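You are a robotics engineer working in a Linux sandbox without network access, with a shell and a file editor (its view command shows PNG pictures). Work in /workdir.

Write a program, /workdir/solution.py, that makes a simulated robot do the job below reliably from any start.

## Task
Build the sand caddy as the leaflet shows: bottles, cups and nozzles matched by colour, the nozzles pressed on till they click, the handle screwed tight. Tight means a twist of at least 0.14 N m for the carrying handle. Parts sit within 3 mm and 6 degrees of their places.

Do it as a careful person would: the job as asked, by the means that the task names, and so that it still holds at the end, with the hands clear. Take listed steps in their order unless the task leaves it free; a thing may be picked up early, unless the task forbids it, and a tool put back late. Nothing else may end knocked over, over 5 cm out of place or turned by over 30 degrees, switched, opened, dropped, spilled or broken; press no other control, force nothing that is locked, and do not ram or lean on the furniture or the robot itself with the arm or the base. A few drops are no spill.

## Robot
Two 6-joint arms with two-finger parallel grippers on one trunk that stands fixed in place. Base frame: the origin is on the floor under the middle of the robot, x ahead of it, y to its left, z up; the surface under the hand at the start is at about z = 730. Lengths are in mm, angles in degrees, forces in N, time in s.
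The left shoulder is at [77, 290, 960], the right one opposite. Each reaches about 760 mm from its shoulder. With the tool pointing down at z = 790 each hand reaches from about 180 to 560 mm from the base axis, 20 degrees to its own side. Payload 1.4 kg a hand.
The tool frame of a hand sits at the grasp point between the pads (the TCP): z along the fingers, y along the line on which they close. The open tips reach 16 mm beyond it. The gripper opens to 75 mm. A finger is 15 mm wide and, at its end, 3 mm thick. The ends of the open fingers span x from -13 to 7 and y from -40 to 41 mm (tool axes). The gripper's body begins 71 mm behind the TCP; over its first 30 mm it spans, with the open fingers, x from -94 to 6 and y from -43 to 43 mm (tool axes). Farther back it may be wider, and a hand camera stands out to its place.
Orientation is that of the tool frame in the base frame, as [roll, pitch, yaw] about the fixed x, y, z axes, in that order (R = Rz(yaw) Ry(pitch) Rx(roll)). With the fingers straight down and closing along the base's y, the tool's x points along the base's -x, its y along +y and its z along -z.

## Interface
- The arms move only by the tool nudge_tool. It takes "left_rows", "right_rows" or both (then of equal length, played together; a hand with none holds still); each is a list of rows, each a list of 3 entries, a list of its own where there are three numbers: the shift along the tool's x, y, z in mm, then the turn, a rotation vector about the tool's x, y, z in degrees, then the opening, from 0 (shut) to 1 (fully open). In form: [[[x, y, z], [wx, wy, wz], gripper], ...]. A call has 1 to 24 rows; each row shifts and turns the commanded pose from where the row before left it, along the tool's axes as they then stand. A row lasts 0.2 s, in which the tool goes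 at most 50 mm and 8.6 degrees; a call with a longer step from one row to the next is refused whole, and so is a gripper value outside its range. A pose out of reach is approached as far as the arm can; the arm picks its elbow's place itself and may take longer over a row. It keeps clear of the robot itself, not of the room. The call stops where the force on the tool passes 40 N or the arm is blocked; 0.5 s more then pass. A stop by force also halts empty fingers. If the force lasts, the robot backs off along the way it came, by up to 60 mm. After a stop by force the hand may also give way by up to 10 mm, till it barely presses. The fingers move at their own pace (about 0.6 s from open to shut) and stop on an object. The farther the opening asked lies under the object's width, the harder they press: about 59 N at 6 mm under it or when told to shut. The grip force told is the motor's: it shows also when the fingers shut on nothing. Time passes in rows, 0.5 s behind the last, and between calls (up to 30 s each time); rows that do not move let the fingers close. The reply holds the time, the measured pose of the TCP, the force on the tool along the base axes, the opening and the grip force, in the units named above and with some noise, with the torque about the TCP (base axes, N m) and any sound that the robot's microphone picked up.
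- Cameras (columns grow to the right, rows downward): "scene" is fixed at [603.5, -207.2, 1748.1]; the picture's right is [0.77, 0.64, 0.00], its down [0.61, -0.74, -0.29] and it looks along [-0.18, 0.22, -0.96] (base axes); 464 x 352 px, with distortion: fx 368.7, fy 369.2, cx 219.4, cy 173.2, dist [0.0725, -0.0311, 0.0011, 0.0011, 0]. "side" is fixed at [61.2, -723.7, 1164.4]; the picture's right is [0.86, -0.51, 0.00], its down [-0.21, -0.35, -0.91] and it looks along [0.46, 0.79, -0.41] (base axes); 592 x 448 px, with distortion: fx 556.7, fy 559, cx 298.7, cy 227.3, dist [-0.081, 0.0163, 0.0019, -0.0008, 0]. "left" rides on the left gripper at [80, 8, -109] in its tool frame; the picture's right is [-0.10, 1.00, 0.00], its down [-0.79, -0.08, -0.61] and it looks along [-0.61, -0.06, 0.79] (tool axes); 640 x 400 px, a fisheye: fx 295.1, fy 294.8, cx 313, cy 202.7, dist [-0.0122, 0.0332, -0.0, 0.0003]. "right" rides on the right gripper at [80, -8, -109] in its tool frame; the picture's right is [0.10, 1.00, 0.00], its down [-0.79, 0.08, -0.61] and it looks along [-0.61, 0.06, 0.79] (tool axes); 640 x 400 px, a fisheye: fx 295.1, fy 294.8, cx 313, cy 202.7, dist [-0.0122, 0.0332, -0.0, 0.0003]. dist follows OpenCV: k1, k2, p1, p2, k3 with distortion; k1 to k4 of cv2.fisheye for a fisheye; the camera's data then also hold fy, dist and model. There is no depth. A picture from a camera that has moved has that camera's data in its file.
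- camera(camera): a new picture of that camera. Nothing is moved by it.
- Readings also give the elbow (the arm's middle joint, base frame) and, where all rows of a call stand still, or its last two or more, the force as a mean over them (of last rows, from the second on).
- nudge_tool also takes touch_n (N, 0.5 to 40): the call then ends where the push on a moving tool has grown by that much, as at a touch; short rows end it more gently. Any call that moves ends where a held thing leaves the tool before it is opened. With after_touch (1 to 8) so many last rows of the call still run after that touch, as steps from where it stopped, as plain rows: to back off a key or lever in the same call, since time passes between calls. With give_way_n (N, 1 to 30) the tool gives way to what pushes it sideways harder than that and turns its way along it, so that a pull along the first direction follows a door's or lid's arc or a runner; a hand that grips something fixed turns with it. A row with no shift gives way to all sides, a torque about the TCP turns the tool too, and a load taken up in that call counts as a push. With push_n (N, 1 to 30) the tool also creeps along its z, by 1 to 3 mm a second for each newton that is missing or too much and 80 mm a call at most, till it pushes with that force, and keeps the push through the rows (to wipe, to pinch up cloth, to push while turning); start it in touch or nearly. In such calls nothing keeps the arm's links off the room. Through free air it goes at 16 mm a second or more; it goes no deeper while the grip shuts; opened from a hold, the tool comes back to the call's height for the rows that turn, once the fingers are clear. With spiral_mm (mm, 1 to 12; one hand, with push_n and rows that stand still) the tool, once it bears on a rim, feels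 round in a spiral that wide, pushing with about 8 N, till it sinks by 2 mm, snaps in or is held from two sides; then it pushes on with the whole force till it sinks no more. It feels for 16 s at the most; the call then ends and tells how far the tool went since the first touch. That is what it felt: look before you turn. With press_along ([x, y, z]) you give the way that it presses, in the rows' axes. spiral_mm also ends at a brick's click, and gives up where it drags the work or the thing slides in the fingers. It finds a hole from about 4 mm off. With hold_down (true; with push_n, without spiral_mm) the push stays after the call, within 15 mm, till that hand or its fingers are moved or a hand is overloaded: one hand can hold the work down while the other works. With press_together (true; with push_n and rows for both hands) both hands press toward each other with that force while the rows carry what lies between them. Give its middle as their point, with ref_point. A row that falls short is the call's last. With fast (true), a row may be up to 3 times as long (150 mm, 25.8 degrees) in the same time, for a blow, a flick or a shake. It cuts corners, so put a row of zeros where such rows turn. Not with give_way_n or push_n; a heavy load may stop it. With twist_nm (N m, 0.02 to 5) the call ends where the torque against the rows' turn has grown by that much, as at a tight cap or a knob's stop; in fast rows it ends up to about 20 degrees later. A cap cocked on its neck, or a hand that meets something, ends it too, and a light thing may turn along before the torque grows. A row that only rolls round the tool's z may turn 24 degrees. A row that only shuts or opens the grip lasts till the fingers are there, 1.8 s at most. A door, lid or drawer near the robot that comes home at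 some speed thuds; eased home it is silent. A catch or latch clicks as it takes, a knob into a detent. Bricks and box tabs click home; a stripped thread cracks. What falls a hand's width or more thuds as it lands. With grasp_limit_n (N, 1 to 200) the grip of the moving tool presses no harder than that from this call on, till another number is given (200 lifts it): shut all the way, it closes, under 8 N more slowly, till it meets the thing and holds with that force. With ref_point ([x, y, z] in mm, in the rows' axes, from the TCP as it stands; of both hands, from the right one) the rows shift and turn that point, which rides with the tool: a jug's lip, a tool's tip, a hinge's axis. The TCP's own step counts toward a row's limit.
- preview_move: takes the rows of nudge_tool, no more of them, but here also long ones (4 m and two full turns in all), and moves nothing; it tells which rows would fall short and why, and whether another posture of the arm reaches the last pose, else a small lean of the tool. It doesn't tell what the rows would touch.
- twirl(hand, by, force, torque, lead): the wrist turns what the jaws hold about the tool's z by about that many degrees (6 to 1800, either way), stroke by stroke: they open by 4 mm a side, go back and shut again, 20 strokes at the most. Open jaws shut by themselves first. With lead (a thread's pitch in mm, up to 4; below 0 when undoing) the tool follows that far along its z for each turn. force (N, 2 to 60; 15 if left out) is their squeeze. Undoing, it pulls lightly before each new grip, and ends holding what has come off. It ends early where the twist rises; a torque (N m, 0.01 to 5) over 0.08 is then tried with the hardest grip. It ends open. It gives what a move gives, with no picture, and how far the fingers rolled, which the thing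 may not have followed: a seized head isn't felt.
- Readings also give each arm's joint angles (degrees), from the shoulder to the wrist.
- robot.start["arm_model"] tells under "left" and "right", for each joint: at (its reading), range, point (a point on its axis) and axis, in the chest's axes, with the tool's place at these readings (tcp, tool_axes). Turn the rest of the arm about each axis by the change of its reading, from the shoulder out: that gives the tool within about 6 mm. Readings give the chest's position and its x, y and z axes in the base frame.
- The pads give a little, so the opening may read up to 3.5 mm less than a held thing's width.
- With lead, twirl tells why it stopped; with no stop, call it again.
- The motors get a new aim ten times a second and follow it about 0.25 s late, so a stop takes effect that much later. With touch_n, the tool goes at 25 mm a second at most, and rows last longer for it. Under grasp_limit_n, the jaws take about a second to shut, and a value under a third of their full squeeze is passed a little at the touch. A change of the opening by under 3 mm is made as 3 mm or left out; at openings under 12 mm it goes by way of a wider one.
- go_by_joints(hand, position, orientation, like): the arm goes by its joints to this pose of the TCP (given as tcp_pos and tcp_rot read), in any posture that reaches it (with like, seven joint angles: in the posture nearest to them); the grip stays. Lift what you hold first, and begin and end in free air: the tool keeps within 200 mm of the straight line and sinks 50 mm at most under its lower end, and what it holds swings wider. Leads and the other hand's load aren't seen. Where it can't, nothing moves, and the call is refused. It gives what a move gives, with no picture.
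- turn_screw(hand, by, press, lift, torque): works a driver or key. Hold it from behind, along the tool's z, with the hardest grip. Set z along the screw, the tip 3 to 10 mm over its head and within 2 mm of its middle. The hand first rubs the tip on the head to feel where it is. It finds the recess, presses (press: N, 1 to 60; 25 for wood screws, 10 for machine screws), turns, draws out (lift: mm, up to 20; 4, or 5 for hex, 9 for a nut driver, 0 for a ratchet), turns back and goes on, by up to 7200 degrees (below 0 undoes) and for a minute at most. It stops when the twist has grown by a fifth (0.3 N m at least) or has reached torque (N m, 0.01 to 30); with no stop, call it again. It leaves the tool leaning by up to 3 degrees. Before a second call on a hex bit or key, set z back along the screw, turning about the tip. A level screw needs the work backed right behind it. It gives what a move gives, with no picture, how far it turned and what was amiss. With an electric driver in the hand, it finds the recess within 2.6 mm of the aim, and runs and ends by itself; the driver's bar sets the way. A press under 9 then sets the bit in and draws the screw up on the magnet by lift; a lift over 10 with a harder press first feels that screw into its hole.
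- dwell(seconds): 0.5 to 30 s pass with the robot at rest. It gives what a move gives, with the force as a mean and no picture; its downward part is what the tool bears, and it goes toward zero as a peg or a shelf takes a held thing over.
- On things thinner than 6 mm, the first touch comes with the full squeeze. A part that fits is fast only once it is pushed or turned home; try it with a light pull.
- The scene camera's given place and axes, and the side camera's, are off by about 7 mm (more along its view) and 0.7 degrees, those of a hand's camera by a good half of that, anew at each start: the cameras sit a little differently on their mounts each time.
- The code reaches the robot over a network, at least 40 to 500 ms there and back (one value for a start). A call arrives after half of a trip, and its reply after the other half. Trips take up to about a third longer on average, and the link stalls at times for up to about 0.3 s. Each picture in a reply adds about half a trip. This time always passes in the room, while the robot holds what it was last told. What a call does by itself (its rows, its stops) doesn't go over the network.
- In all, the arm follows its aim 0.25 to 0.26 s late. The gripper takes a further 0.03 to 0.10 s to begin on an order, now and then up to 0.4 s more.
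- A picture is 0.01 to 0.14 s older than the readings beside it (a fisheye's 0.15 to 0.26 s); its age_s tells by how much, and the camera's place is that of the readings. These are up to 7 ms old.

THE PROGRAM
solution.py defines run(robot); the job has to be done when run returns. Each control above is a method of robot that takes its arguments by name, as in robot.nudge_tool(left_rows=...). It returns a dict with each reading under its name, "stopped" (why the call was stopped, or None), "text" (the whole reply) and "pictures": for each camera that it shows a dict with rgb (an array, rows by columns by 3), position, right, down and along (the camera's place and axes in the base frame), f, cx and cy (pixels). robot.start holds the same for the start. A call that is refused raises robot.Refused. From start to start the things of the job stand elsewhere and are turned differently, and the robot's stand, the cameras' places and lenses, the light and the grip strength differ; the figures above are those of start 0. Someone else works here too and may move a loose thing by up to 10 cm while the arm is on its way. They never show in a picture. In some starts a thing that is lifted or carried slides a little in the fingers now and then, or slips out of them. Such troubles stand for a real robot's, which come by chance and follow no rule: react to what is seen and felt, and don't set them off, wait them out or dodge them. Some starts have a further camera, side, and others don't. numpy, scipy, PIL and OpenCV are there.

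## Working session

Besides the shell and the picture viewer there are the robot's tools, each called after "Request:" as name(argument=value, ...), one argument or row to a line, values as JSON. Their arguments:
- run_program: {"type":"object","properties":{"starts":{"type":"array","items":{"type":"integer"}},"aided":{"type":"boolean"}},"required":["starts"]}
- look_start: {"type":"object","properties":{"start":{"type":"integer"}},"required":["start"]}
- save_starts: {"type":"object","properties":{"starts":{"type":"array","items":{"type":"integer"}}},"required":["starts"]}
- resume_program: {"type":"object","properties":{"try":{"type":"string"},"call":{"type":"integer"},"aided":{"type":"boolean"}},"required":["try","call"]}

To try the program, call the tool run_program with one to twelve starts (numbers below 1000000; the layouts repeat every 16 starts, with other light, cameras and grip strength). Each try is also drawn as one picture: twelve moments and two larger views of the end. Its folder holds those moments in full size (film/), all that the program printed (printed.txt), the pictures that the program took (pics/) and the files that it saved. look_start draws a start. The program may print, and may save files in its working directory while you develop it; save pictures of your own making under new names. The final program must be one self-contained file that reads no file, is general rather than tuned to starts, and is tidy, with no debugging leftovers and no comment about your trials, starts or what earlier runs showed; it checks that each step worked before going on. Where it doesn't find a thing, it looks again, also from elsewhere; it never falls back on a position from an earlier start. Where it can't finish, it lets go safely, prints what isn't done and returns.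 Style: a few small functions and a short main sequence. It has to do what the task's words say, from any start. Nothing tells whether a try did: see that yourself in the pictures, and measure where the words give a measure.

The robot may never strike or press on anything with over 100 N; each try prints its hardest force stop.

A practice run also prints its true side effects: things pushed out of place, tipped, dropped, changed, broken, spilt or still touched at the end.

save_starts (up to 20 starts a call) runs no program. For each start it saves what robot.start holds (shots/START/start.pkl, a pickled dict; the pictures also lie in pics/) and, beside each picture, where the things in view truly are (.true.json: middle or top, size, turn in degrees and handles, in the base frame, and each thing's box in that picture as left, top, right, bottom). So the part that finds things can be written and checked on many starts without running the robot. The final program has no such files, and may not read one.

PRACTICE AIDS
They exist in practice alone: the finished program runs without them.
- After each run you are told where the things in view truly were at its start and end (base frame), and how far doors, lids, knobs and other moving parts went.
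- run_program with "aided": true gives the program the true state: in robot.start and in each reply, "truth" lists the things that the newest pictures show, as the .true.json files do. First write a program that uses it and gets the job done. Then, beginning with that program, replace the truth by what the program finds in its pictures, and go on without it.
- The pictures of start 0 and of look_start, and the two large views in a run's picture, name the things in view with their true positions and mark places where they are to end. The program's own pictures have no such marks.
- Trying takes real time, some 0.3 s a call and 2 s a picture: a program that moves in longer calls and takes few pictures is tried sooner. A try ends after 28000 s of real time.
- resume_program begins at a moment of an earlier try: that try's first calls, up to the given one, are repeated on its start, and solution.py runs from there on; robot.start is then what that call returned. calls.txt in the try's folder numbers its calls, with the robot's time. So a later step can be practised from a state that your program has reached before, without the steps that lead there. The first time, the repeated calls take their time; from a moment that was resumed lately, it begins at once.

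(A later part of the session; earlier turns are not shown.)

```bash
cd /workdir && echo "import sys; sys.path.insert(0,'/workdir'); from exp12 import run" > solution.py && cat exp12.py && wc -l src/*.py core.py && cat dev.py
```

```text
from dev import *
def drop(arm,thing,foot,part):
    arm=core.take(arm,thing)
    goal=holding(thing,thing.seat+UP*LIFT[thing.kind][1],arm.bearing(thing.seat)); start=arm.pose
    high=arm.within_reach(shifted(start,UP*(goal[2,3]-start[2,3])))
    if thing.kind=='bottle': arm.glide(high)
    else: arm.glide(arm.within_reach(shifted(start,UP*80)))
    high=arm.pose; there=between(high,goal,part)
    thing.put(None); rows=[]
    real=arm.robot.nudge_tool
    class R:
        def __getattr__(s,k): return getattr(robot,k)
        def nudge_tool(s,**kw):
            rows=kw[arm.side+'_rows']
            for r in rows[-4:]: r[2]=0.8
            return real(**kw)
    robot=arm.robot; arm.robot=R(); arm.glide(there,pace=30,rest=1); arm.robot=robot; arm.grip=0.8
    arm.robot.dwell(seconds=3); arm.picture(); log('DROPPED',thing.name,arm.robot.true(thing))
def run(robot):
    robot=Spy(robot); rng=np.random.default_rng(int(abs(robot.start['left_tcp_pos'][0])*10))
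    foot,bottles,nozzles,handle=make_parts(); parts=[*bottles,*nozzles,handle]
    left,right=(Arm(robot,s,[foot,*parts]) for s in('left','right')); left.other,right.other=right,left
    core.set_up(left,right,foot); core.search(right,*nozzles,handle); core.search(left,*bottles)
    save(ARMS,'surveyed')
    for i in rng.permutation(5)[:2]: drop(left,bottles[i],foot,rng.uniform(0.15,0.6))
    for b in bottles:
        if b.place is None: b.place=pose(at=(0,0,0))
    for n in nozzles: n.base=n.base if False else n.base
    for i in rng.permutation(5)[:2]:
        n=nozzles[i]; base,home=n.base,n.home; n.base,n.home=foot,base.home@home; drop(right,n,foot,rng.uniform(0.15,0.6)); n.base,n.home=base,home
    drop(right,handle,foot,rng.uniform(0.15,0.6))
    for b in bottles:
        if b.place[2,3]==0: b.place=None
    save(ARMS,'dropped')
    for looker in (right,left):
        for x,y in ((540,310),(330,330),(520,130),(330,130),(330,520),(520,490)):
            point=(x,np.sign(looker.base[1])*y); core.travel(looker,view(looker,point,225,5,-looker.bearing(point)),TABLE+225); looker.picture()
    core.park(left); save(ARMS,'end')
   204 src/a_geometry.py
   224 src/b_vision.py
   217 src/c_arm.py
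   175 src/d_scene.py
   184 src/e_handling.py
   277 src/f_task.py
  1281 core.py
  2562 total
"""Development hooks: logs every call, keeps the truth, draws the fits."""
import numpy as np, pickle, cv2, os, time, core
from core import *
np.set_printoptions(precision=2,suppress=True,linewidth=220)
LOG=open('dev.txt','a',buffering=1)
def log(*a): print(*a,file=LOG)
class Spy:
    def __init__(s,robot): s.r=robot; s.start=robot.start; s.Refused=robot.Refused; s.truth={}; s.n=0; s.note(robot.start); s.t=robot.start.get('t',0); s.pic=None
    def note(s,r):
        for t in r.get('truth') or []: s.truth[t['name']]=t
    def __getattr__(s,name):
        def call(**kw):
            r=getattr(s.r,name)(**kw); s.note(r); s.n+=1; s.t=r.get('t',s.t)
            if name=='camera': s.pic=r['pictures']; return r
            extra=[l for l in r['text'].split('\n') if not l.startswith(('t:','left_','right_','chest','left joints allow','right joints allow','stops so far','head pan'))]
            if (extra and extra!=['every row is in reach']) or r['stopped']: log('   !!',s.n,name,r['stopped'],extra)
            return r
        return call
    def true(s,thing):
        n={'foot':'caddy foot','handle':'carrying handle'}.get(thing.name,thing.name.replace('bottle','sand bottle')); t=s.truth.get(n)
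        return t and (t['centre'],t['yaw'],t['tilt'],t['foot_top_z'])
_init=Sighting.__init__; count=[0]; DRAW=[True]
def init(self,arm,picture,loose,reaches=NEAR,guess=None):
    t0=time.process_time(); _init(self,arm,picture,loose,reaches,guess); self.picture=picture; self.dt=time.process_time()-t0
    if guess is None or self.sought.kind=='foot': report(self)
def report(self,tag='fit'):
    count[0]+=1; arm,picture,loose=self.arm,self.picture,self.loose; mv=self.x[27:]
    log(f'   {tag} {count[0]} call {getattr(arm.robot,"n",0)}',' '.join(f'{t.name}:{self.match[t]:.2f}' for t in loose),'moved',mv,'pass',self.x[PASSING][:3],f'{self.dt:.1f}s')
    if DRAW[0]:
        im=cv2.resize(np.clip(picture.rgb,0,255).astype(np.uint8)[...,::-1],None,fx=2,fy=2,interpolation=cv2.INTER_CUBIC)
        scene=dict(zip(self.before,self.in_camera(self.x,self.before)))
        for t in loose:
            p,n,pa=outline(picture,scene,t)
            if not len(p): continue
            uv=picture.pixels(apply(scene[t],p)); off,w=picture.edges(uv,n,pa,2)
            for u,o,ww in zip(uv,off,w): cv2.circle(im,tuple(((u+.5)*2-.5).round().astype(int).tolist()),1,(255,255,255) if ww>0 and abs(o)<1.1 else (0,0,255),-1)
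        os.makedirs('fit',exist_ok=True); cv2.imwrite(f'fit/{count[0]:03d}.jpg',im,[cv2.IMWRITE_JPEG_QUALITY,85])
Sighting.__init__=init
_best=core.best_of
def best_of(ss):
    ss=list(ss); b=_best(ss); report(b,f'best of {len(ss)} (lean {lean_of(b.places(b.x)[b.sought]):.0f})'); return b
core.best_of=best_of
def state(arm,tag=''):
    p=arm.pose; log(f'{tag} call {arm.robot.n} t={arm.robot.t} {arm.side} at',p[:3,3],'head',round(heading_of(p),1),'tilt',round(180-lean_of(p),1),'lead',arm.command-arm.motors,'F',arm.force,'T',arm.torque,'open',arm.opening,arm.squeeze)
_glide=Arm.glide
def glide(self,*goals,**kw):
    r=_glide(self,*goals,**kw); log('   glide call',self.robot.n,'t',self.robot.t,'to',goals[-1][:3,3],'miss',self.pose[:3,3]-goals[-1][:3,3],'dq',self.links-self.solve(goals[-1]),'lead',self.command-self.links,'trim',self.trim); return r
Arm.glide=glide
_picture=Arm.picture
def picture(self):
    p=_picture(self); robot=self.robot; os.makedirs('obs',exist_ok=True); others=[self.other]
    for a in [self,*others]: a.robot=None
    pickle.dump((self,{**{k:v for k,v in robot.pic[self.side].items() if k!='rgb'},'jpg':cv2.imencode('.png',np.asarray(robot.pic[self.side]['rgb'])[...,::-1])[1]},dict(robot.truth)),open(f'obs/{robot.n:03d}.pkl','wb'))
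    for a in [self,*others]: a.robot=robot
    return p
Arm.picture=picture
_lower=core.lower
def lower(arm,thing,heading,aim):
    r=_lower(arm,thing,heading,aim); ax=pose((0,0,heading))[:3,:3]
    log(f'LOWER {thing.name} call {arm.robot.n} aim',(aim-thing.seat)@ax,'at',(thing.pose[:3,3]-thing.seat)@ax,f'sunk {r:.2f} lean {lean_of(thing.pose):.1f} F',arm.force); return r
core.lower=lower
_lead=Arm.lead_for
def lead_for(arm,force,point):
    t=[t for t in arm.things if t.carrier is arm]
    if t and t[0].base: log(f'   push {force} call {arm.robot.n} now at',t[0].pose[:3,3]-t[0].seat,'F',arm.force,'T',arm.torque,'open',arm.opening)
    return _lead(arm,force,point)
Arm.lead_for=lead_for
_put_on=core.put_on; ARMS=[]
_arm_init=Arm.__init__
def arm_init(self,*a): _arm_init(self,*a); ARMS.append(self)
Arm.__init__=arm_init
def put_on(arm,thing,foot):
    save(ARMS,'before_'+thing.name.replace(' ','_')); r=_put_on(arm,thing,foot); log('PLACED',thing.name,'call',arm.robot.n,'t',arm.robot.t,arm.robot.true(thing),'base',arm.robot.true(thing.base)); return r
core.put_on=put_on
_swing=core.swing
def swing(arm,point,turn):
    r=_swing(arm,point,turn); log('SWING',turn,'call',arm.robot.n,'miss',arm.pose[:3,3]-point,'F',arm.force,'T',arm.torque,'open',arm.opening,arm.squeeze); return r
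core.swing=swing
_print=print
def cprint(*a): _print(*a); log('PRINT',*a)
core.print=cprint
def save(arms,tag):
    robot=arms[0].robot
    for a in arms: a.robot=None
    pickle.dump((robot.n,arms),open(f'{tag}.pkl','wb'))
    for a in arms: a.robot=robot
    log('SAVED',tag,'call',robot.n,'t',robot.t)
def load(robot,path):
    robot.n,arms=pickle.load(open('/workdir/runs/'+path+'.pkl','rb'))
    for a in arms: a.robot=robot; a.clicked=False; a.trim=getattr(a,'trim',np.zeros(6))
    ARMS[:]=arms
    f,B,N,H=make_parts(); arms[0].other,arms[1].other=arms[1],arms[0]
    for t,new in zip(arms[0].things,[f,*B,*N,H]):
        for k,v in vars(new).items():
            if k not in ('carrier','place','base') and (k!='upset' or k not in vars(t)): setattr(t,k,v)
    return arms

def wrap(name):
    f=getattr(core,name)
    def g(arm,thing,*a):
        log(name.upper(),thing.name,'call',arm.robot.n,arm.side,'est',None if thing.place is None else (thing.middle,round(lean_of(thing.pose))),'true',arm.robot.true(thing))
        r=f(arm,thing,*a); log('  ',name,'->',r,'call',arm.robot.n,'est',None if thing.place is None else (thing.middle,round(lean_of(thing.pose))),'true',arm.robot.true(thing),'tool',round(heading_of(arm.pose)),round(180-lean_of(arm.pose))); return r
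    setattr(core,name,g)
for name in ('pick_up','set_down','grip'): wrap(name)
```

```bash
cd /workdir && cat src/a_geometry.py src/b_vision.py
```

```text
"""Build the sand caddy: bottles into their cups, nozzles onto the bottles, the handle onto the stud.

Every part is a turned shape whose outline is fitted to the hand cameras' pictures. The same fits
calibrate the arms, whose true poses differ from their readings. Lengths are in mm, angles in degrees.
"""
from contextlib import suppress

import cv2
import numpy as np
from numpy.linalg import inv, norm
from scipy.ndimage import gaussian_filter1d
from scipy.spatial.transform import Rotation

COLOURS = ["red", "yellow", "green", "blue", "purple"]  # the cups, anticlockwise
TABLE = 730.0
CUP_RING, CUP_FLOOR, CUP_RIM = 56.0, 14.0, 31.4
STUD_TOP, COLLAR_TOP, COLLAR_WIDTH, THREAD = 34.0, 20.0, 22.0, 4.0
SHOULDER, BOTTLE_TOP, HANDLE_TOP = 68.2, 77.0, 157.0
UP = np.array([0.0, 0.0, 1.0])


class Failure(Exception):
    """A step that could not be done."""


# ---------------------------------------------------------------- rigid motions

def pose(turn=(0, 0, 0), at=(0, 0, 0)):
    """A 4x4 pose from a rotation (vector or matrix) and a place."""
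    turn = np.asarray(turn, float)
    result = np.eye(4)
    result[:3, :3] = turn if turn.ndim == 2 else cv2.Rodrigues(np.radians(turn))[0]
    result[:3, 3] = at
    return result


def step(change):
    """The pose of a shift and a rotation vector, given as six numbers."""
    return pose(change[3:], change[:3])


def change(motion):
    """The six numbers of a pose: the reverse of step."""
    return np.r_[motion[:3, 3], Rotation.from_matrix(motion[:3, :3]).as_rotvec(degrees=True)]


def apply(motion, points):
    return np.asarray(points, float) @ motion[:3, :3].T + motion[:3, 3]


def shifted(start, by):
    return pose(at=by) @ start


def between(start, goal, part):
    return start @ step(change(inv(start) @ goal) * part)


def lean_of(upright):
    """How far a pose's z axis is from the vertical."""
    return np.degrees(np.arccos(np.clip(upright[2, 2], -1, 1)))


def pointing(heading, tilt, at=(0, 0, 0)):
    """A tool pose whose fingers point down, tilted forward along the heading."""
    return pose((0, 0, heading), at) @ pose((0, 180 - tilt, 0))


def heading_of(tool):
    return np.degrees(np.arctan2(-tool[0, 1], tool[1, 1]))


def block(low, high, spacing=16):
    """A grid of points that fills a box."""
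    axes = [np.linspace(a, b, int((b - a) / spacing) + 2) for a, b in zip(low, high)]
    return np.stack(np.meshgrid(*axes), -1).reshape(-1, 3)


# ---------------------------------------------------------------- the parts

class Lathe:
    """A turned surface, from profile points (radius, height, paint of the face that starts there)."""

    def __init__(self, *profile):
        self.points = np.array([point[:2] for point in profile], float)
        self.paints = np.array([point[2] for point in profile[:-1]], "U12")
        self.start, self.run = self.points[:-1], np.diff(self.points, axis=0)
        self.run[self.run[:, 1] == 0, 1] = 0.01
        self.middle = UP * (self.points[:, 1].min() + self.points[:, 1].max()) / 2
        self.reach = norm(self.points - self.middle[1:], axis=1).max()

    def hit(self, eye, rays):
        """For each ray, the distance (in ray lengths) to the surface and the paint there."""
        slope = np.where(np.abs(rays[:, 2:]) < 1e-6, 1e-6, rays[:, 2:])
        near, span = (self.start[:, 1] - eye[2]) / slope, self.run[:, 1] / slope
        p, q = eye[:2] + near[..., None] * rays[:, None, :2], span[..., None] * rays[:, None, :2]
        a = (q * q).sum(2) - self.run[:, 0] ** 2
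        b = (p * q).sum(2) - self.start[:, 0] * self.run[:, 0]
        c = (p * p).sum(2) - self.start[:, 0] ** 2
        with np.errstate(all="ignore"):
            root = np.sqrt(b * b - a * c)
            along = np.stack([(root - b) / a, (-root - b) / a])
            depth = near + along * span
            depth = np.where((along >= 0) & (along <= 1) & (depth > 0), depth, np.inf).min(0)
        return depth.min(1), self.paints[depth.argmin(1)]

    def lines(self, eye, spacing):
        """Points and tangents on every line that may show as an edge from the eye."""
        points, tangents = [], []
        facing = np.arctan2(eye[1], eye[0])
        for radius, height in self.points[self.points[:, 0] > 0]:
            angle = facing + np.linspace(0, 2 * np.pi, int(2 * np.pi * radius / spacing) + 4, endpoint=False)
            points.append(np.c_[radius * np.cos(angle), radius * np.sin(angle), np.full(len(angle), height)])
            tangents.append(np.c_[-np.sin(angle), np.cos(angle), 0 * angle])
        for (radius, height), (widen, rise) in zip(self.start, self.run):
            count = int(abs(rise) / spacing)
            cosine = (radius + widen / rise * (eye[2] - height)) / (norm(eye[:2]) + 1e-9)
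            if count and abs(cosine) < 1:
                for angle in facing + np.arccos(cosine) * np.array([-1, 1]):
                    out = np.array([np.cos(angle), np.sin(angle), 0])
                    line = widen * out + rise * UP
                    points.append(radius * out + height * UP + np.outer((np.arange(count) + 0.5) / count, line))
                    tangents.append(np.tile(line / norm(line), (count, 1)))
        return np.vstack(points), np.vstack(tangents)


class Thing:
    """A part of the caddy. Its place is relative to its carrier: a hand, another part or (None) the room."""

    def __init__(self, kind, colour, surfaces, leans=()):
        self.kind, self.surfaces, self.profile = kind, surfaces, surfaces[0][0].points
        self.colour, self.name = colour, f"{colour} {kind}" if colour in COLOURS else kind
        self.paint = f"{colour} sand" if kind == "bottle" else colour
        self.radius, self.height = self.profile.max(0)
        self.width = COLLAR_WIDTH if kind == "foot" else 2 * self.radius  # where the fingers take it
        self.leans, self.upset = leans, False  # how it can lie, and whether it may have fallen over
        self.carrier, self.place = None, None
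        self.base, self.home, self.entry = None, None, None  # what it goes on, its place there, how deep it goes on

    @property
    def pose(self):
        return self.place if self.carrier is None else self.carrier.pose @ self.place

    @property
    def middle(self):
        return apply(self.pose, UP * self.height / 2)

    @property
    def seat(self):
        return (self.base.pose @ self.home)[:3, 3]

    def put(self, where, carrier=None):
        self.carrier, self.place = carrier, where if carrier is None else inv(carrier.pose) @ where

    def resting(self, point, lean=0, heading=0, floor=TABLE + 3):
        """Its pose when it touches the floor with its middle over a point, leaning along a heading."""
        turn = pose((0, 0, heading)) @ pose((0, lean, 0))
        lowest = (self.profile @ [-abs(turn[2, 0]), turn[2, 2]]).min()
        return shifted(turn, (*(point[:2] - turn[:2, 2] * self.height / 2), floor - lowest))


def cup_place(colour):
    """The middle of a cup's floor on the foot."""
    angle = np.radians(72 * COLOURS.index(colour))
    return pose(at=(CUP_RING * np.cos(angle), CUP_RING * np.sin(angle), CUP_FLOOR))


def make_foot():
    rim = CUP_RIM - CUP_FLOOR
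    cups = [(Lathe((21.05, 0, c), (21.05, rim, c), (17.75, rim, c), (17.75, 0, c)), cup_place(c)) for c in COLOURS]
    disc = Lathe((85, 0, "plain"), (85, CUP_FLOOR, "plain"), (11, CUP_FLOOR, "plain"), (11, COLLAR_TOP, "plain"),
                 (4, COLLAR_TOP, "plain"), (4, STUD_TOP, "plain"), (0, STUD_TOP, ""))
    return Thing("foot", None, [(disc, pose()), *cups])


def make_bottle(c):
    sand = f"{c} sand"
    shape = Lathe((0, 0, sand), (15.5, 0, sand), (16.4, 1, sand), (16.4, 59.6, "white"), (17, 63, "white"), (13, SHOULDER, "white"),
                  (9, SHOULDER, "white"), (9, 75, "white"), (7, BOTTLE_TOP, "white"), (0, BOTTLE_TOP, ""))
    return Thing("bottle", c, [(shape, pose())], (90,))


def make_nozzle(c):
    shape = Lathe((0, 0, c), (12.3, 0, c), (12.3, 11.7, c), (11, 13.2, c), (5.95, 13.2, c), (2.1, 31, c), (0, 31, ""))
    return Thing("nozzle", c, [(shape, pose())], (90, 118))


def make_handle():
    shape = Lathe((0, 0, "plain"), (11, 0, "plain"), (11, 14, "plain"), (10.5, 14, "wood"), (7.4, 29, "wood"), (7.4, 121, "wood"),
                  (11, 129, "wood"), (17, 133, "wood"), (17, 152, "wood"), (12, HANDLE_TOP, "wood"), (0, HANDLE_TOP, ""))
    return Thing("handle", "wood", [(shape, pose())], (87.4,))


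def make_parts():
    """The foot, and the parts that go on it in the leaflet's order."""
    foot, handle = make_foot(), make_handle()
    bottles, nozzles = [make_bottle(c) for c in COLOURS[::-1]], [make_nozzle(c) for c in COLOURS[::-1]]
    for bottle, nozzle in zip(bottles, nozzles):
        bottle.base, bottle.home, bottle.entry = foot, cup_place(bottle.colour), CUP_RIM - CUP_FLOOR
        nozzle.base, nozzle.home, nozzle.entry = bottle, pose(at=UP * SHOULDER), BOTTLE_TOP - SHOULDER
    handle.base, handle.home, handle.entry = foot, pose(at=UP * COLLAR_TOP), STUD_TOP - COLLAR_TOP
    return foot, bottles, nozzles, handle


# ---------------------------------------------------------------- pictures

# paint: its direction in the plane of log(red / green) and log(blue / green), the tolerance, the least strength
PAINTS = {"red": (0, 22, 0.3), "yellow": (-82, 11, 0.5), "green": (-152, 18, 0.25), "blue": (120, 24, 0.22),
          "purple": (62, 24, 0.25), "wood": (-57, 18, 0.25), "red sand": (-3, 22, 0.2), "yellow sand": (-79, 12, 0.3),
          "green sand": (-138, 26, 0.16), "blue sand": (107, 24, 0.13), "purple sand": (58, 20, 0.15)}
# a finger's outline in tool axes (y counts from its pad): down the outer side, round the tip, up the pad's far edge
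FINGER = np.array([[8.39, 22.18, -54.76], [8.0, 8.73, -21.36], [7.75, 6.21, -14.6], [7.26, 2.62, 7.92], [7.6, 1.26, 12.3],
                   [4.9, 0, 15.02], [-5.29, 0, 15.23], [-17.5, 0, 1.72], [-32.47, 0, -22.28], [-49.64, 0, -47.31]])


def chroma(rgb):
    logs = np.log(np.maximum(rgb, 0) + 6)
    return logs[..., 0] - logs[..., 1], logs[..., 2] - logs[..., 1]


def likeness(rgb, paint):
    """How much colours look like a paint, from 0 to 1."""
    red, blue = chroma(rgb)
    hue, tolerance, strength = PAINTS[paint]
    off = (np.degrees(np.arctan2(blue, red)) - hue + 180) % 360 - 180
    return np.clip(2 - 1.2 * np.abs(off) / tolerance, 0, 1) * np.clip(2 * np.hypot(red, blue) / strength - 1, 0, 1)


def bounds(inner, outer, paint):
    """How much the colours on the two sides of an edge look like the border of a paint, from 0 to 1."""
    inside, outside = (red + 1j * blue for red, blue in (chroma(inner), chroma(outer)))
    if paint == "finger":
        return np.clip((105 - inner.max(2)) / 25, 0, 1) * (outer.sum(2) > 1.2 * inner.sum(2))
    if paint == "wood":
        return likeness(inner, paint)
    if paint == "white":
        return np.clip(2.5 - abs(inside) / 0.07, 0, 1) * np.clip(0.5 + abs(outside) / 0.3, 0, 1)
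    if paint.endswith("sand"):  # a bottle's glossy wall takes on some of the colour behind it
        hue, _, strength = PAINTS[paint]
        pure = 2.4 * strength * np.exp(1j * np.radians(hue))
        share = (inside - outside) * np.conj(pure - outside) / (abs(pure - outside) + 0.05) / abs(pure)
        tinted = np.clip(8 * (inside / pure).real, 0, 1) * np.clip(4 - 4 * (outside / pure).real, 0, 1)
        return tinted * np.clip(5 * share.real - 0.5, 0, 1) * np.clip(3 - abs(np.angle(share, deg=True)) / 15, 0, 1)
    as_strong = np.clip(2 * abs(outside) / (abs(inside) + 1e-6) - 0.6, 0, 1)
    return likeness(inner, paint) * (1 - 0.9 * likeness(outer, paint) * as_strong)


def balanced(rgb):
    """The picture without its colour cast, judged by its grey things."""
    sample = cv2.GaussianBlur(rgb, (0, 0), 1.5)[::3, ::3].reshape(-1, 3)
    tints = np.stack(chroma(sample[(sample.max(1) > 30) & (sample.max(1) < 245)]), 1)
    cast = np.zeros(2)
    for window in (0.2, 0.14, 0.1, 0.07, 0.07):
        grey = tints[norm(tints - cast, axis=1) < window]
        cast = grey.mean(0) if len(grey) else cast
    return rgb / np.exp([cast[0], 0, cast[1]]).astype(np.float32)


class Picture:
    """A hand camera's picture. Points and rays are in the camera's frame."""

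    def __init__(self, data):
        self.rgb = balanced(np.asarray(data["rgb"], np.float32))
        self.focal, self.centre = np.array([data["f"], data["fy"]]), np.array([data["cx"], data["cy"]])
        self.lens = np.array(data["dist"], float)
        self.clear = np.zeros(self.rgb.shape[:2], np.uint8)
        cv2.circle(self.clear, tuple(int(c) for c in self.centre), int(1.12 * self.focal[0]), 1, -1)
        self.clear[:4] = self.clear[-4:] = self.clear[:, :4] = self.clear[:, -4:] = 0

    def pixels(self, points):
        out = np.maximum(norm(points[..., :2], axis=-1), 1e-9)
        angle = np.arctan2(out, points[..., 2])
        bent = angle * np.polyval([*self.lens[::-1], 1], angle * angle)
        return points[..., :2] * (bent / out)[..., None] * self.focal + self.centre

    def ray(self, pixel):
        flat = (np.asarray(pixel) - self.centre) / self.focal
        angles = np.linspace(0, 1.5, 300)
        angle = np.interp(norm(flat), angles * np.polyval([*self.lens[::-1], 1], angles ** 2), angles)
        return np.r_[flat / (norm(flat) + 1e-9) * np.sin(angle), np.cos(angle)]

    def sample(self, pixels, image=None):
        """The picture's (or another layer's) values at a grid of pixels."""
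        pixels = pixels.astype(np.float32)
        return cv2.remap(self.rgb if image is None else image, pixels[..., 0], pixels[..., 1], cv2.INTER_LINEAR)

    def shows(self, pixels):
        return self.sample(pixels[None], self.clear)[0] > 0 if len(pixels) else np.zeros(0, bool)

    def hide_gripper(self, tool, opening):
        body = [[8, y, -60] for y in (-70, -35, 0, 35, 70)] + [[30, y, -110] for y in (70, 0, -70)]
        finger = np.vstack([[8, 32, -64], FINGER, [-85, 0, -62], [8, 0, -75]]) + [0, opening / 2, 0]
        for corners in (np.array(body), finger, finger * [1, -1, 1]):
            shape = self.pixels(apply(tool, corners)).round().astype(np.int32)
            cv2.fillPoly(self.clear, [shape], 0)
            cv2.polylines(self.clear, [shape], True, 0, 5)

    def blobs(self, paint):
        """The middles and areas of the patches of a paint, largest first."""
        mask = (likeness(cv2.GaussianBlur(self.rgb, (0, 0), 1), paint) > 0.7).astype(np.uint8) & self.clear
        _, _, stats, middles = cv2.connectedComponentsWithStats(mask)
        found = sorted(zip(middles[1:], stats[1:, cv2.CC_STAT_AREA]), key=lambda blob: -blob[1])
        return [blob for blob in found if blob[1] >= 15]

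    def edges(self, pixels, normals, paints, reach):
        """How far along each normal the edge of its paint lies, and how clear that edge is (0 to 1)."""
        offsets = np.arange(-round(reach) - 4, round(reach) + 4.01, 0.5)
        line = pixels[:, None] + offsets[:, None] * normals[:, None]
        across = normals[:, None, ::-1] * [1, -1]
        colours = sum(self.sample(line + side * across) for side in (-1, 0, 1)) / 3
        vivid = colours - 0.6 * colours.mean(2, keepdims=True)
        slope = 2 * norm(gaussian_filter1d(vivid, 1.6, axis=1, order=1, mode="nearest"), axis=2)
        smooth = gaussian_filter1d(colours, 1.5, axis=1, mode="nearest")
        inner, outer = smooth[:, 4:-12], smooth[:, 13:-3]
        fitting = np.zeros(inner.shape[:2])
        for paint in set(paints):
            fitting[paints == paint] = bounds(inner[paints == paint], outer[paints == paint], paint)
        before, here, after, offsets = slope[:, 7:-9], slope[:, 8:-8], slope[:, 9:-7], offsets[8:-8]
        score = np.sqrt(here) * fitting * (here >= before) * (here > after) * (1 - 0.4 * (offsets / reach) ** 2)
        best = np.arange(len(score)), score.argmax(1)
        finer = 0.25 * (before - after)[best] / np.minimum((before - 2 * here + after)[best], -1e-6)
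        found = (score[best] > 0) & (fitting[best] > 0.4) & (here[best] > 2.5)
        return np.where(found, offsets[best[1]] + finer, 0), found * np.clip(here[best] / 8, 0, 1)


def sand_colour(picture, bottle):
    """The colour of the sand in a bottle at a pose, allowing for the ground that its wall mirrors; None if hidden."""
    eye, tints = inv(bottle)[:3, 3], []
    for radius, heights, arc in ((16.4, (53, 55, 57), 0.8), (32, (0,), 1.8)):
        angles = np.arctan2(eye[1], eye[0]) + np.linspace(-arc, arc, 11)
        pixels = picture.pixels(apply(bottle, [(radius * np.cos(a), radius * np.sin(a), z) for a in angles for z in heights]))
        if picture.shows(pixels).mean() < 0.4:
            return None
        tints.append(complex(*chroma(np.median(picture.sample(pixels[None])[0, picture.shows(pixels)], axis=0))))
    return max(COLOURS, key=lambda c: ((tints[0] - 0.4 * tints[1]) * np.exp(-1j * np.radians(PAINTS[f"{c} sand"][0]))).real)


def cast(scene, rays):
    """What rays from the camera meet in a scene {thing: pose}: its number in the scene, the paint and the depth."""
    who, paints, depths = np.full(len(rays), -1), np.full(len(rays), "", "U12"), np.full(len(rays), np.inf)
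    for number, (thing, where) in enumerate(scene.items()):
        for lathe, offset in thing.surfaces:
            near = np.flatnonzero(norm(np.cross(rays, apply(where @ offset, lathe.middle)), axis=1)
                                  < lathe.reach * norm(rays, axis=1))
            if len(near):
                back = inv(where @ offset)
                depth, paint = lathe.hit(back[:3, 3], rays[near] @ back[:3, :3].T)
                first = depth < depths[near]
                who[near[first]], paints[near[first]], depths[near[first]] = number, paint[first], depth[first]
    return who, paints, depths


def outline(picture, scene, thing):
    """The visible borders of a thing's paints: points (in its frame), their pixels' outward normals, the paints."""
    where, number = scene[thing], list(scene).index(thing)
    points, tangents = [], []
    for lathe, offset in thing.surfaces:
        if set(lathe.paints) != {"plain"}:
            on, along = lathe.lines(inv(where @ offset)[:3, 3], np.clip(norm(where[:3, 3]) / 110, 1.2, 4))
            points.append(apply(offset, on))
            tangents.append(along @ (where @ offset)[:3, :3].T)
    points, tangents = np.vstack(points), np.vstack(tangents)
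    seen = apply(where, points)
    side = np.cross(seen, tangents)
    side /= norm(side, axis=1, keepdims=True) + 1e-9
    (who_a, paint_a, depth_a), (who_b, paint_b, depth_b) = cast(scene, seen - 0.03 * side), cast(scene, seen + 0.03 * side)
    own_a = (who_a == number) & (paint_a != "plain") & (np.abs(depth_a - 1) < 0.03)
    own_b = (who_b == number) & (paint_b != "plain") & (np.abs(depth_b - 1) < 0.03)
    own_a &= ~(own_b & (paint_a == "white"))
    pixels = picture.pixels(seen)
    normals = (picture.pixels(seen + 0.1 * tangents) - pixels)[:, ::-1] * [1, -1]
    normals /= norm(normals, axis=1, keepdims=True) + 1e-12
    outward = ((picture.pixels(seen + 0.1 * side) - pixels) * normals).sum(1) * np.where(own_a, 1, -1)
    differ = paint_a.astype("U3") != paint_b.astype("U3")  # a cup and the sand of its colour look too much alike
    keep = differ & (own_a | own_b) & picture.shows(pixels)
    return points[keep], (normals * np.sign(outward)[:, None])[keep], np.where(own_a, paint_a, paint_b)[keep]


def fit(picture, borders, locate, mean, covariance, reaches):
    """Find the unknowns that lay borders on the picture's edges.

    borders(x) lists groups of (points, normals, paints); locate(x) gives each group's pose in the camera's frame.
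    Returns the unknowns, their covariance and, for each group, how many points show and how many lie on an edge.
    """
    x, prior = mean.copy(), inv(covariance)
    for reach in reaches:
        groups = borders(x)
        normals, paints = np.vstack([group[1] for group in groups]), np.concatenate([group[2] for group in groups])
        if not len(paints):
            return mean, covariance, [(0, 0)] * len(groups)

        def pixels(at):
            return picture.pixels(np.vstack([apply(where, group[0]) for where, group in zip(locate(at), groups)]))

        here = pixels(x)
        offsets, clarity = picture.edges(here, normals, paints, reach)
        slopes = np.array([((pixels(x + 0.01 * unit) - here) * normals).sum(1) / 0.01 for unit in np.eye(len(x))]).T
        move = np.zeros(len(x))
        for scale in reach * np.array([1, 0.5, 0.3, 0.3]):
            weights = clarity / (1 + ((slopes @ move - offsets) / scale) ** 2) ** 2 / (1.5 * scale) ** 2
            information = slopes.T @ (slopes * weights[:, None]) + prior
            move = np.linalg.solve(information, slopes.T @ (weights * offsets) + prior @ (mean - x))
        x = x + move
    on_edge = (clarity > 0) & (np.abs(slopes @ move - offsets) < 1.1)
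    parts = np.split(on_edge, np.cumsum([len(group[0]) for group in groups])[:-1])
    return x, inv(information), [(len(part), int(part.sum())) for part in parts]


def find_mount(picture, mount, opening):
    """The camera's true pose in the tool's frame, from the fingers' outline in its picture."""
    ends = FINGER + [0, opening / 2, 0]
    points = np.linspace(ends[:-1], ends[1:], 15)[1::2].reshape(-1, 3)
    tangents = np.tile(np.diff(ends, axis=0), (7, 1))
    points, tangents = np.vstack([points, points * [1, -1, 1]]), np.vstack([tangents, tangents * [-1, 1, -1]])

    def locate(x):
        return [inv(mount @ step(x))]

    def borders(x):
        seen, further = (picture.pixels(apply(locate(x)[0], points + part * tangents)) for part in (0, 0.01))
        normals = (further - seen)[:, ::-1] * [-1, 1]
        return [(points, normals / norm(normals, axis=1, keepdims=True), np.full(len(points), "finger"))]

    spread = np.diag(np.square([2, 2, 5, 0.3, 0.3, 0.3]))
    x, _, [(shown, matched)] = fit(picture, borders, locate, np.zeros(6), spread, (22, 16, 12, 8, 5, 3, 2, 2))
    return mount @ step(x), matched / shown
```

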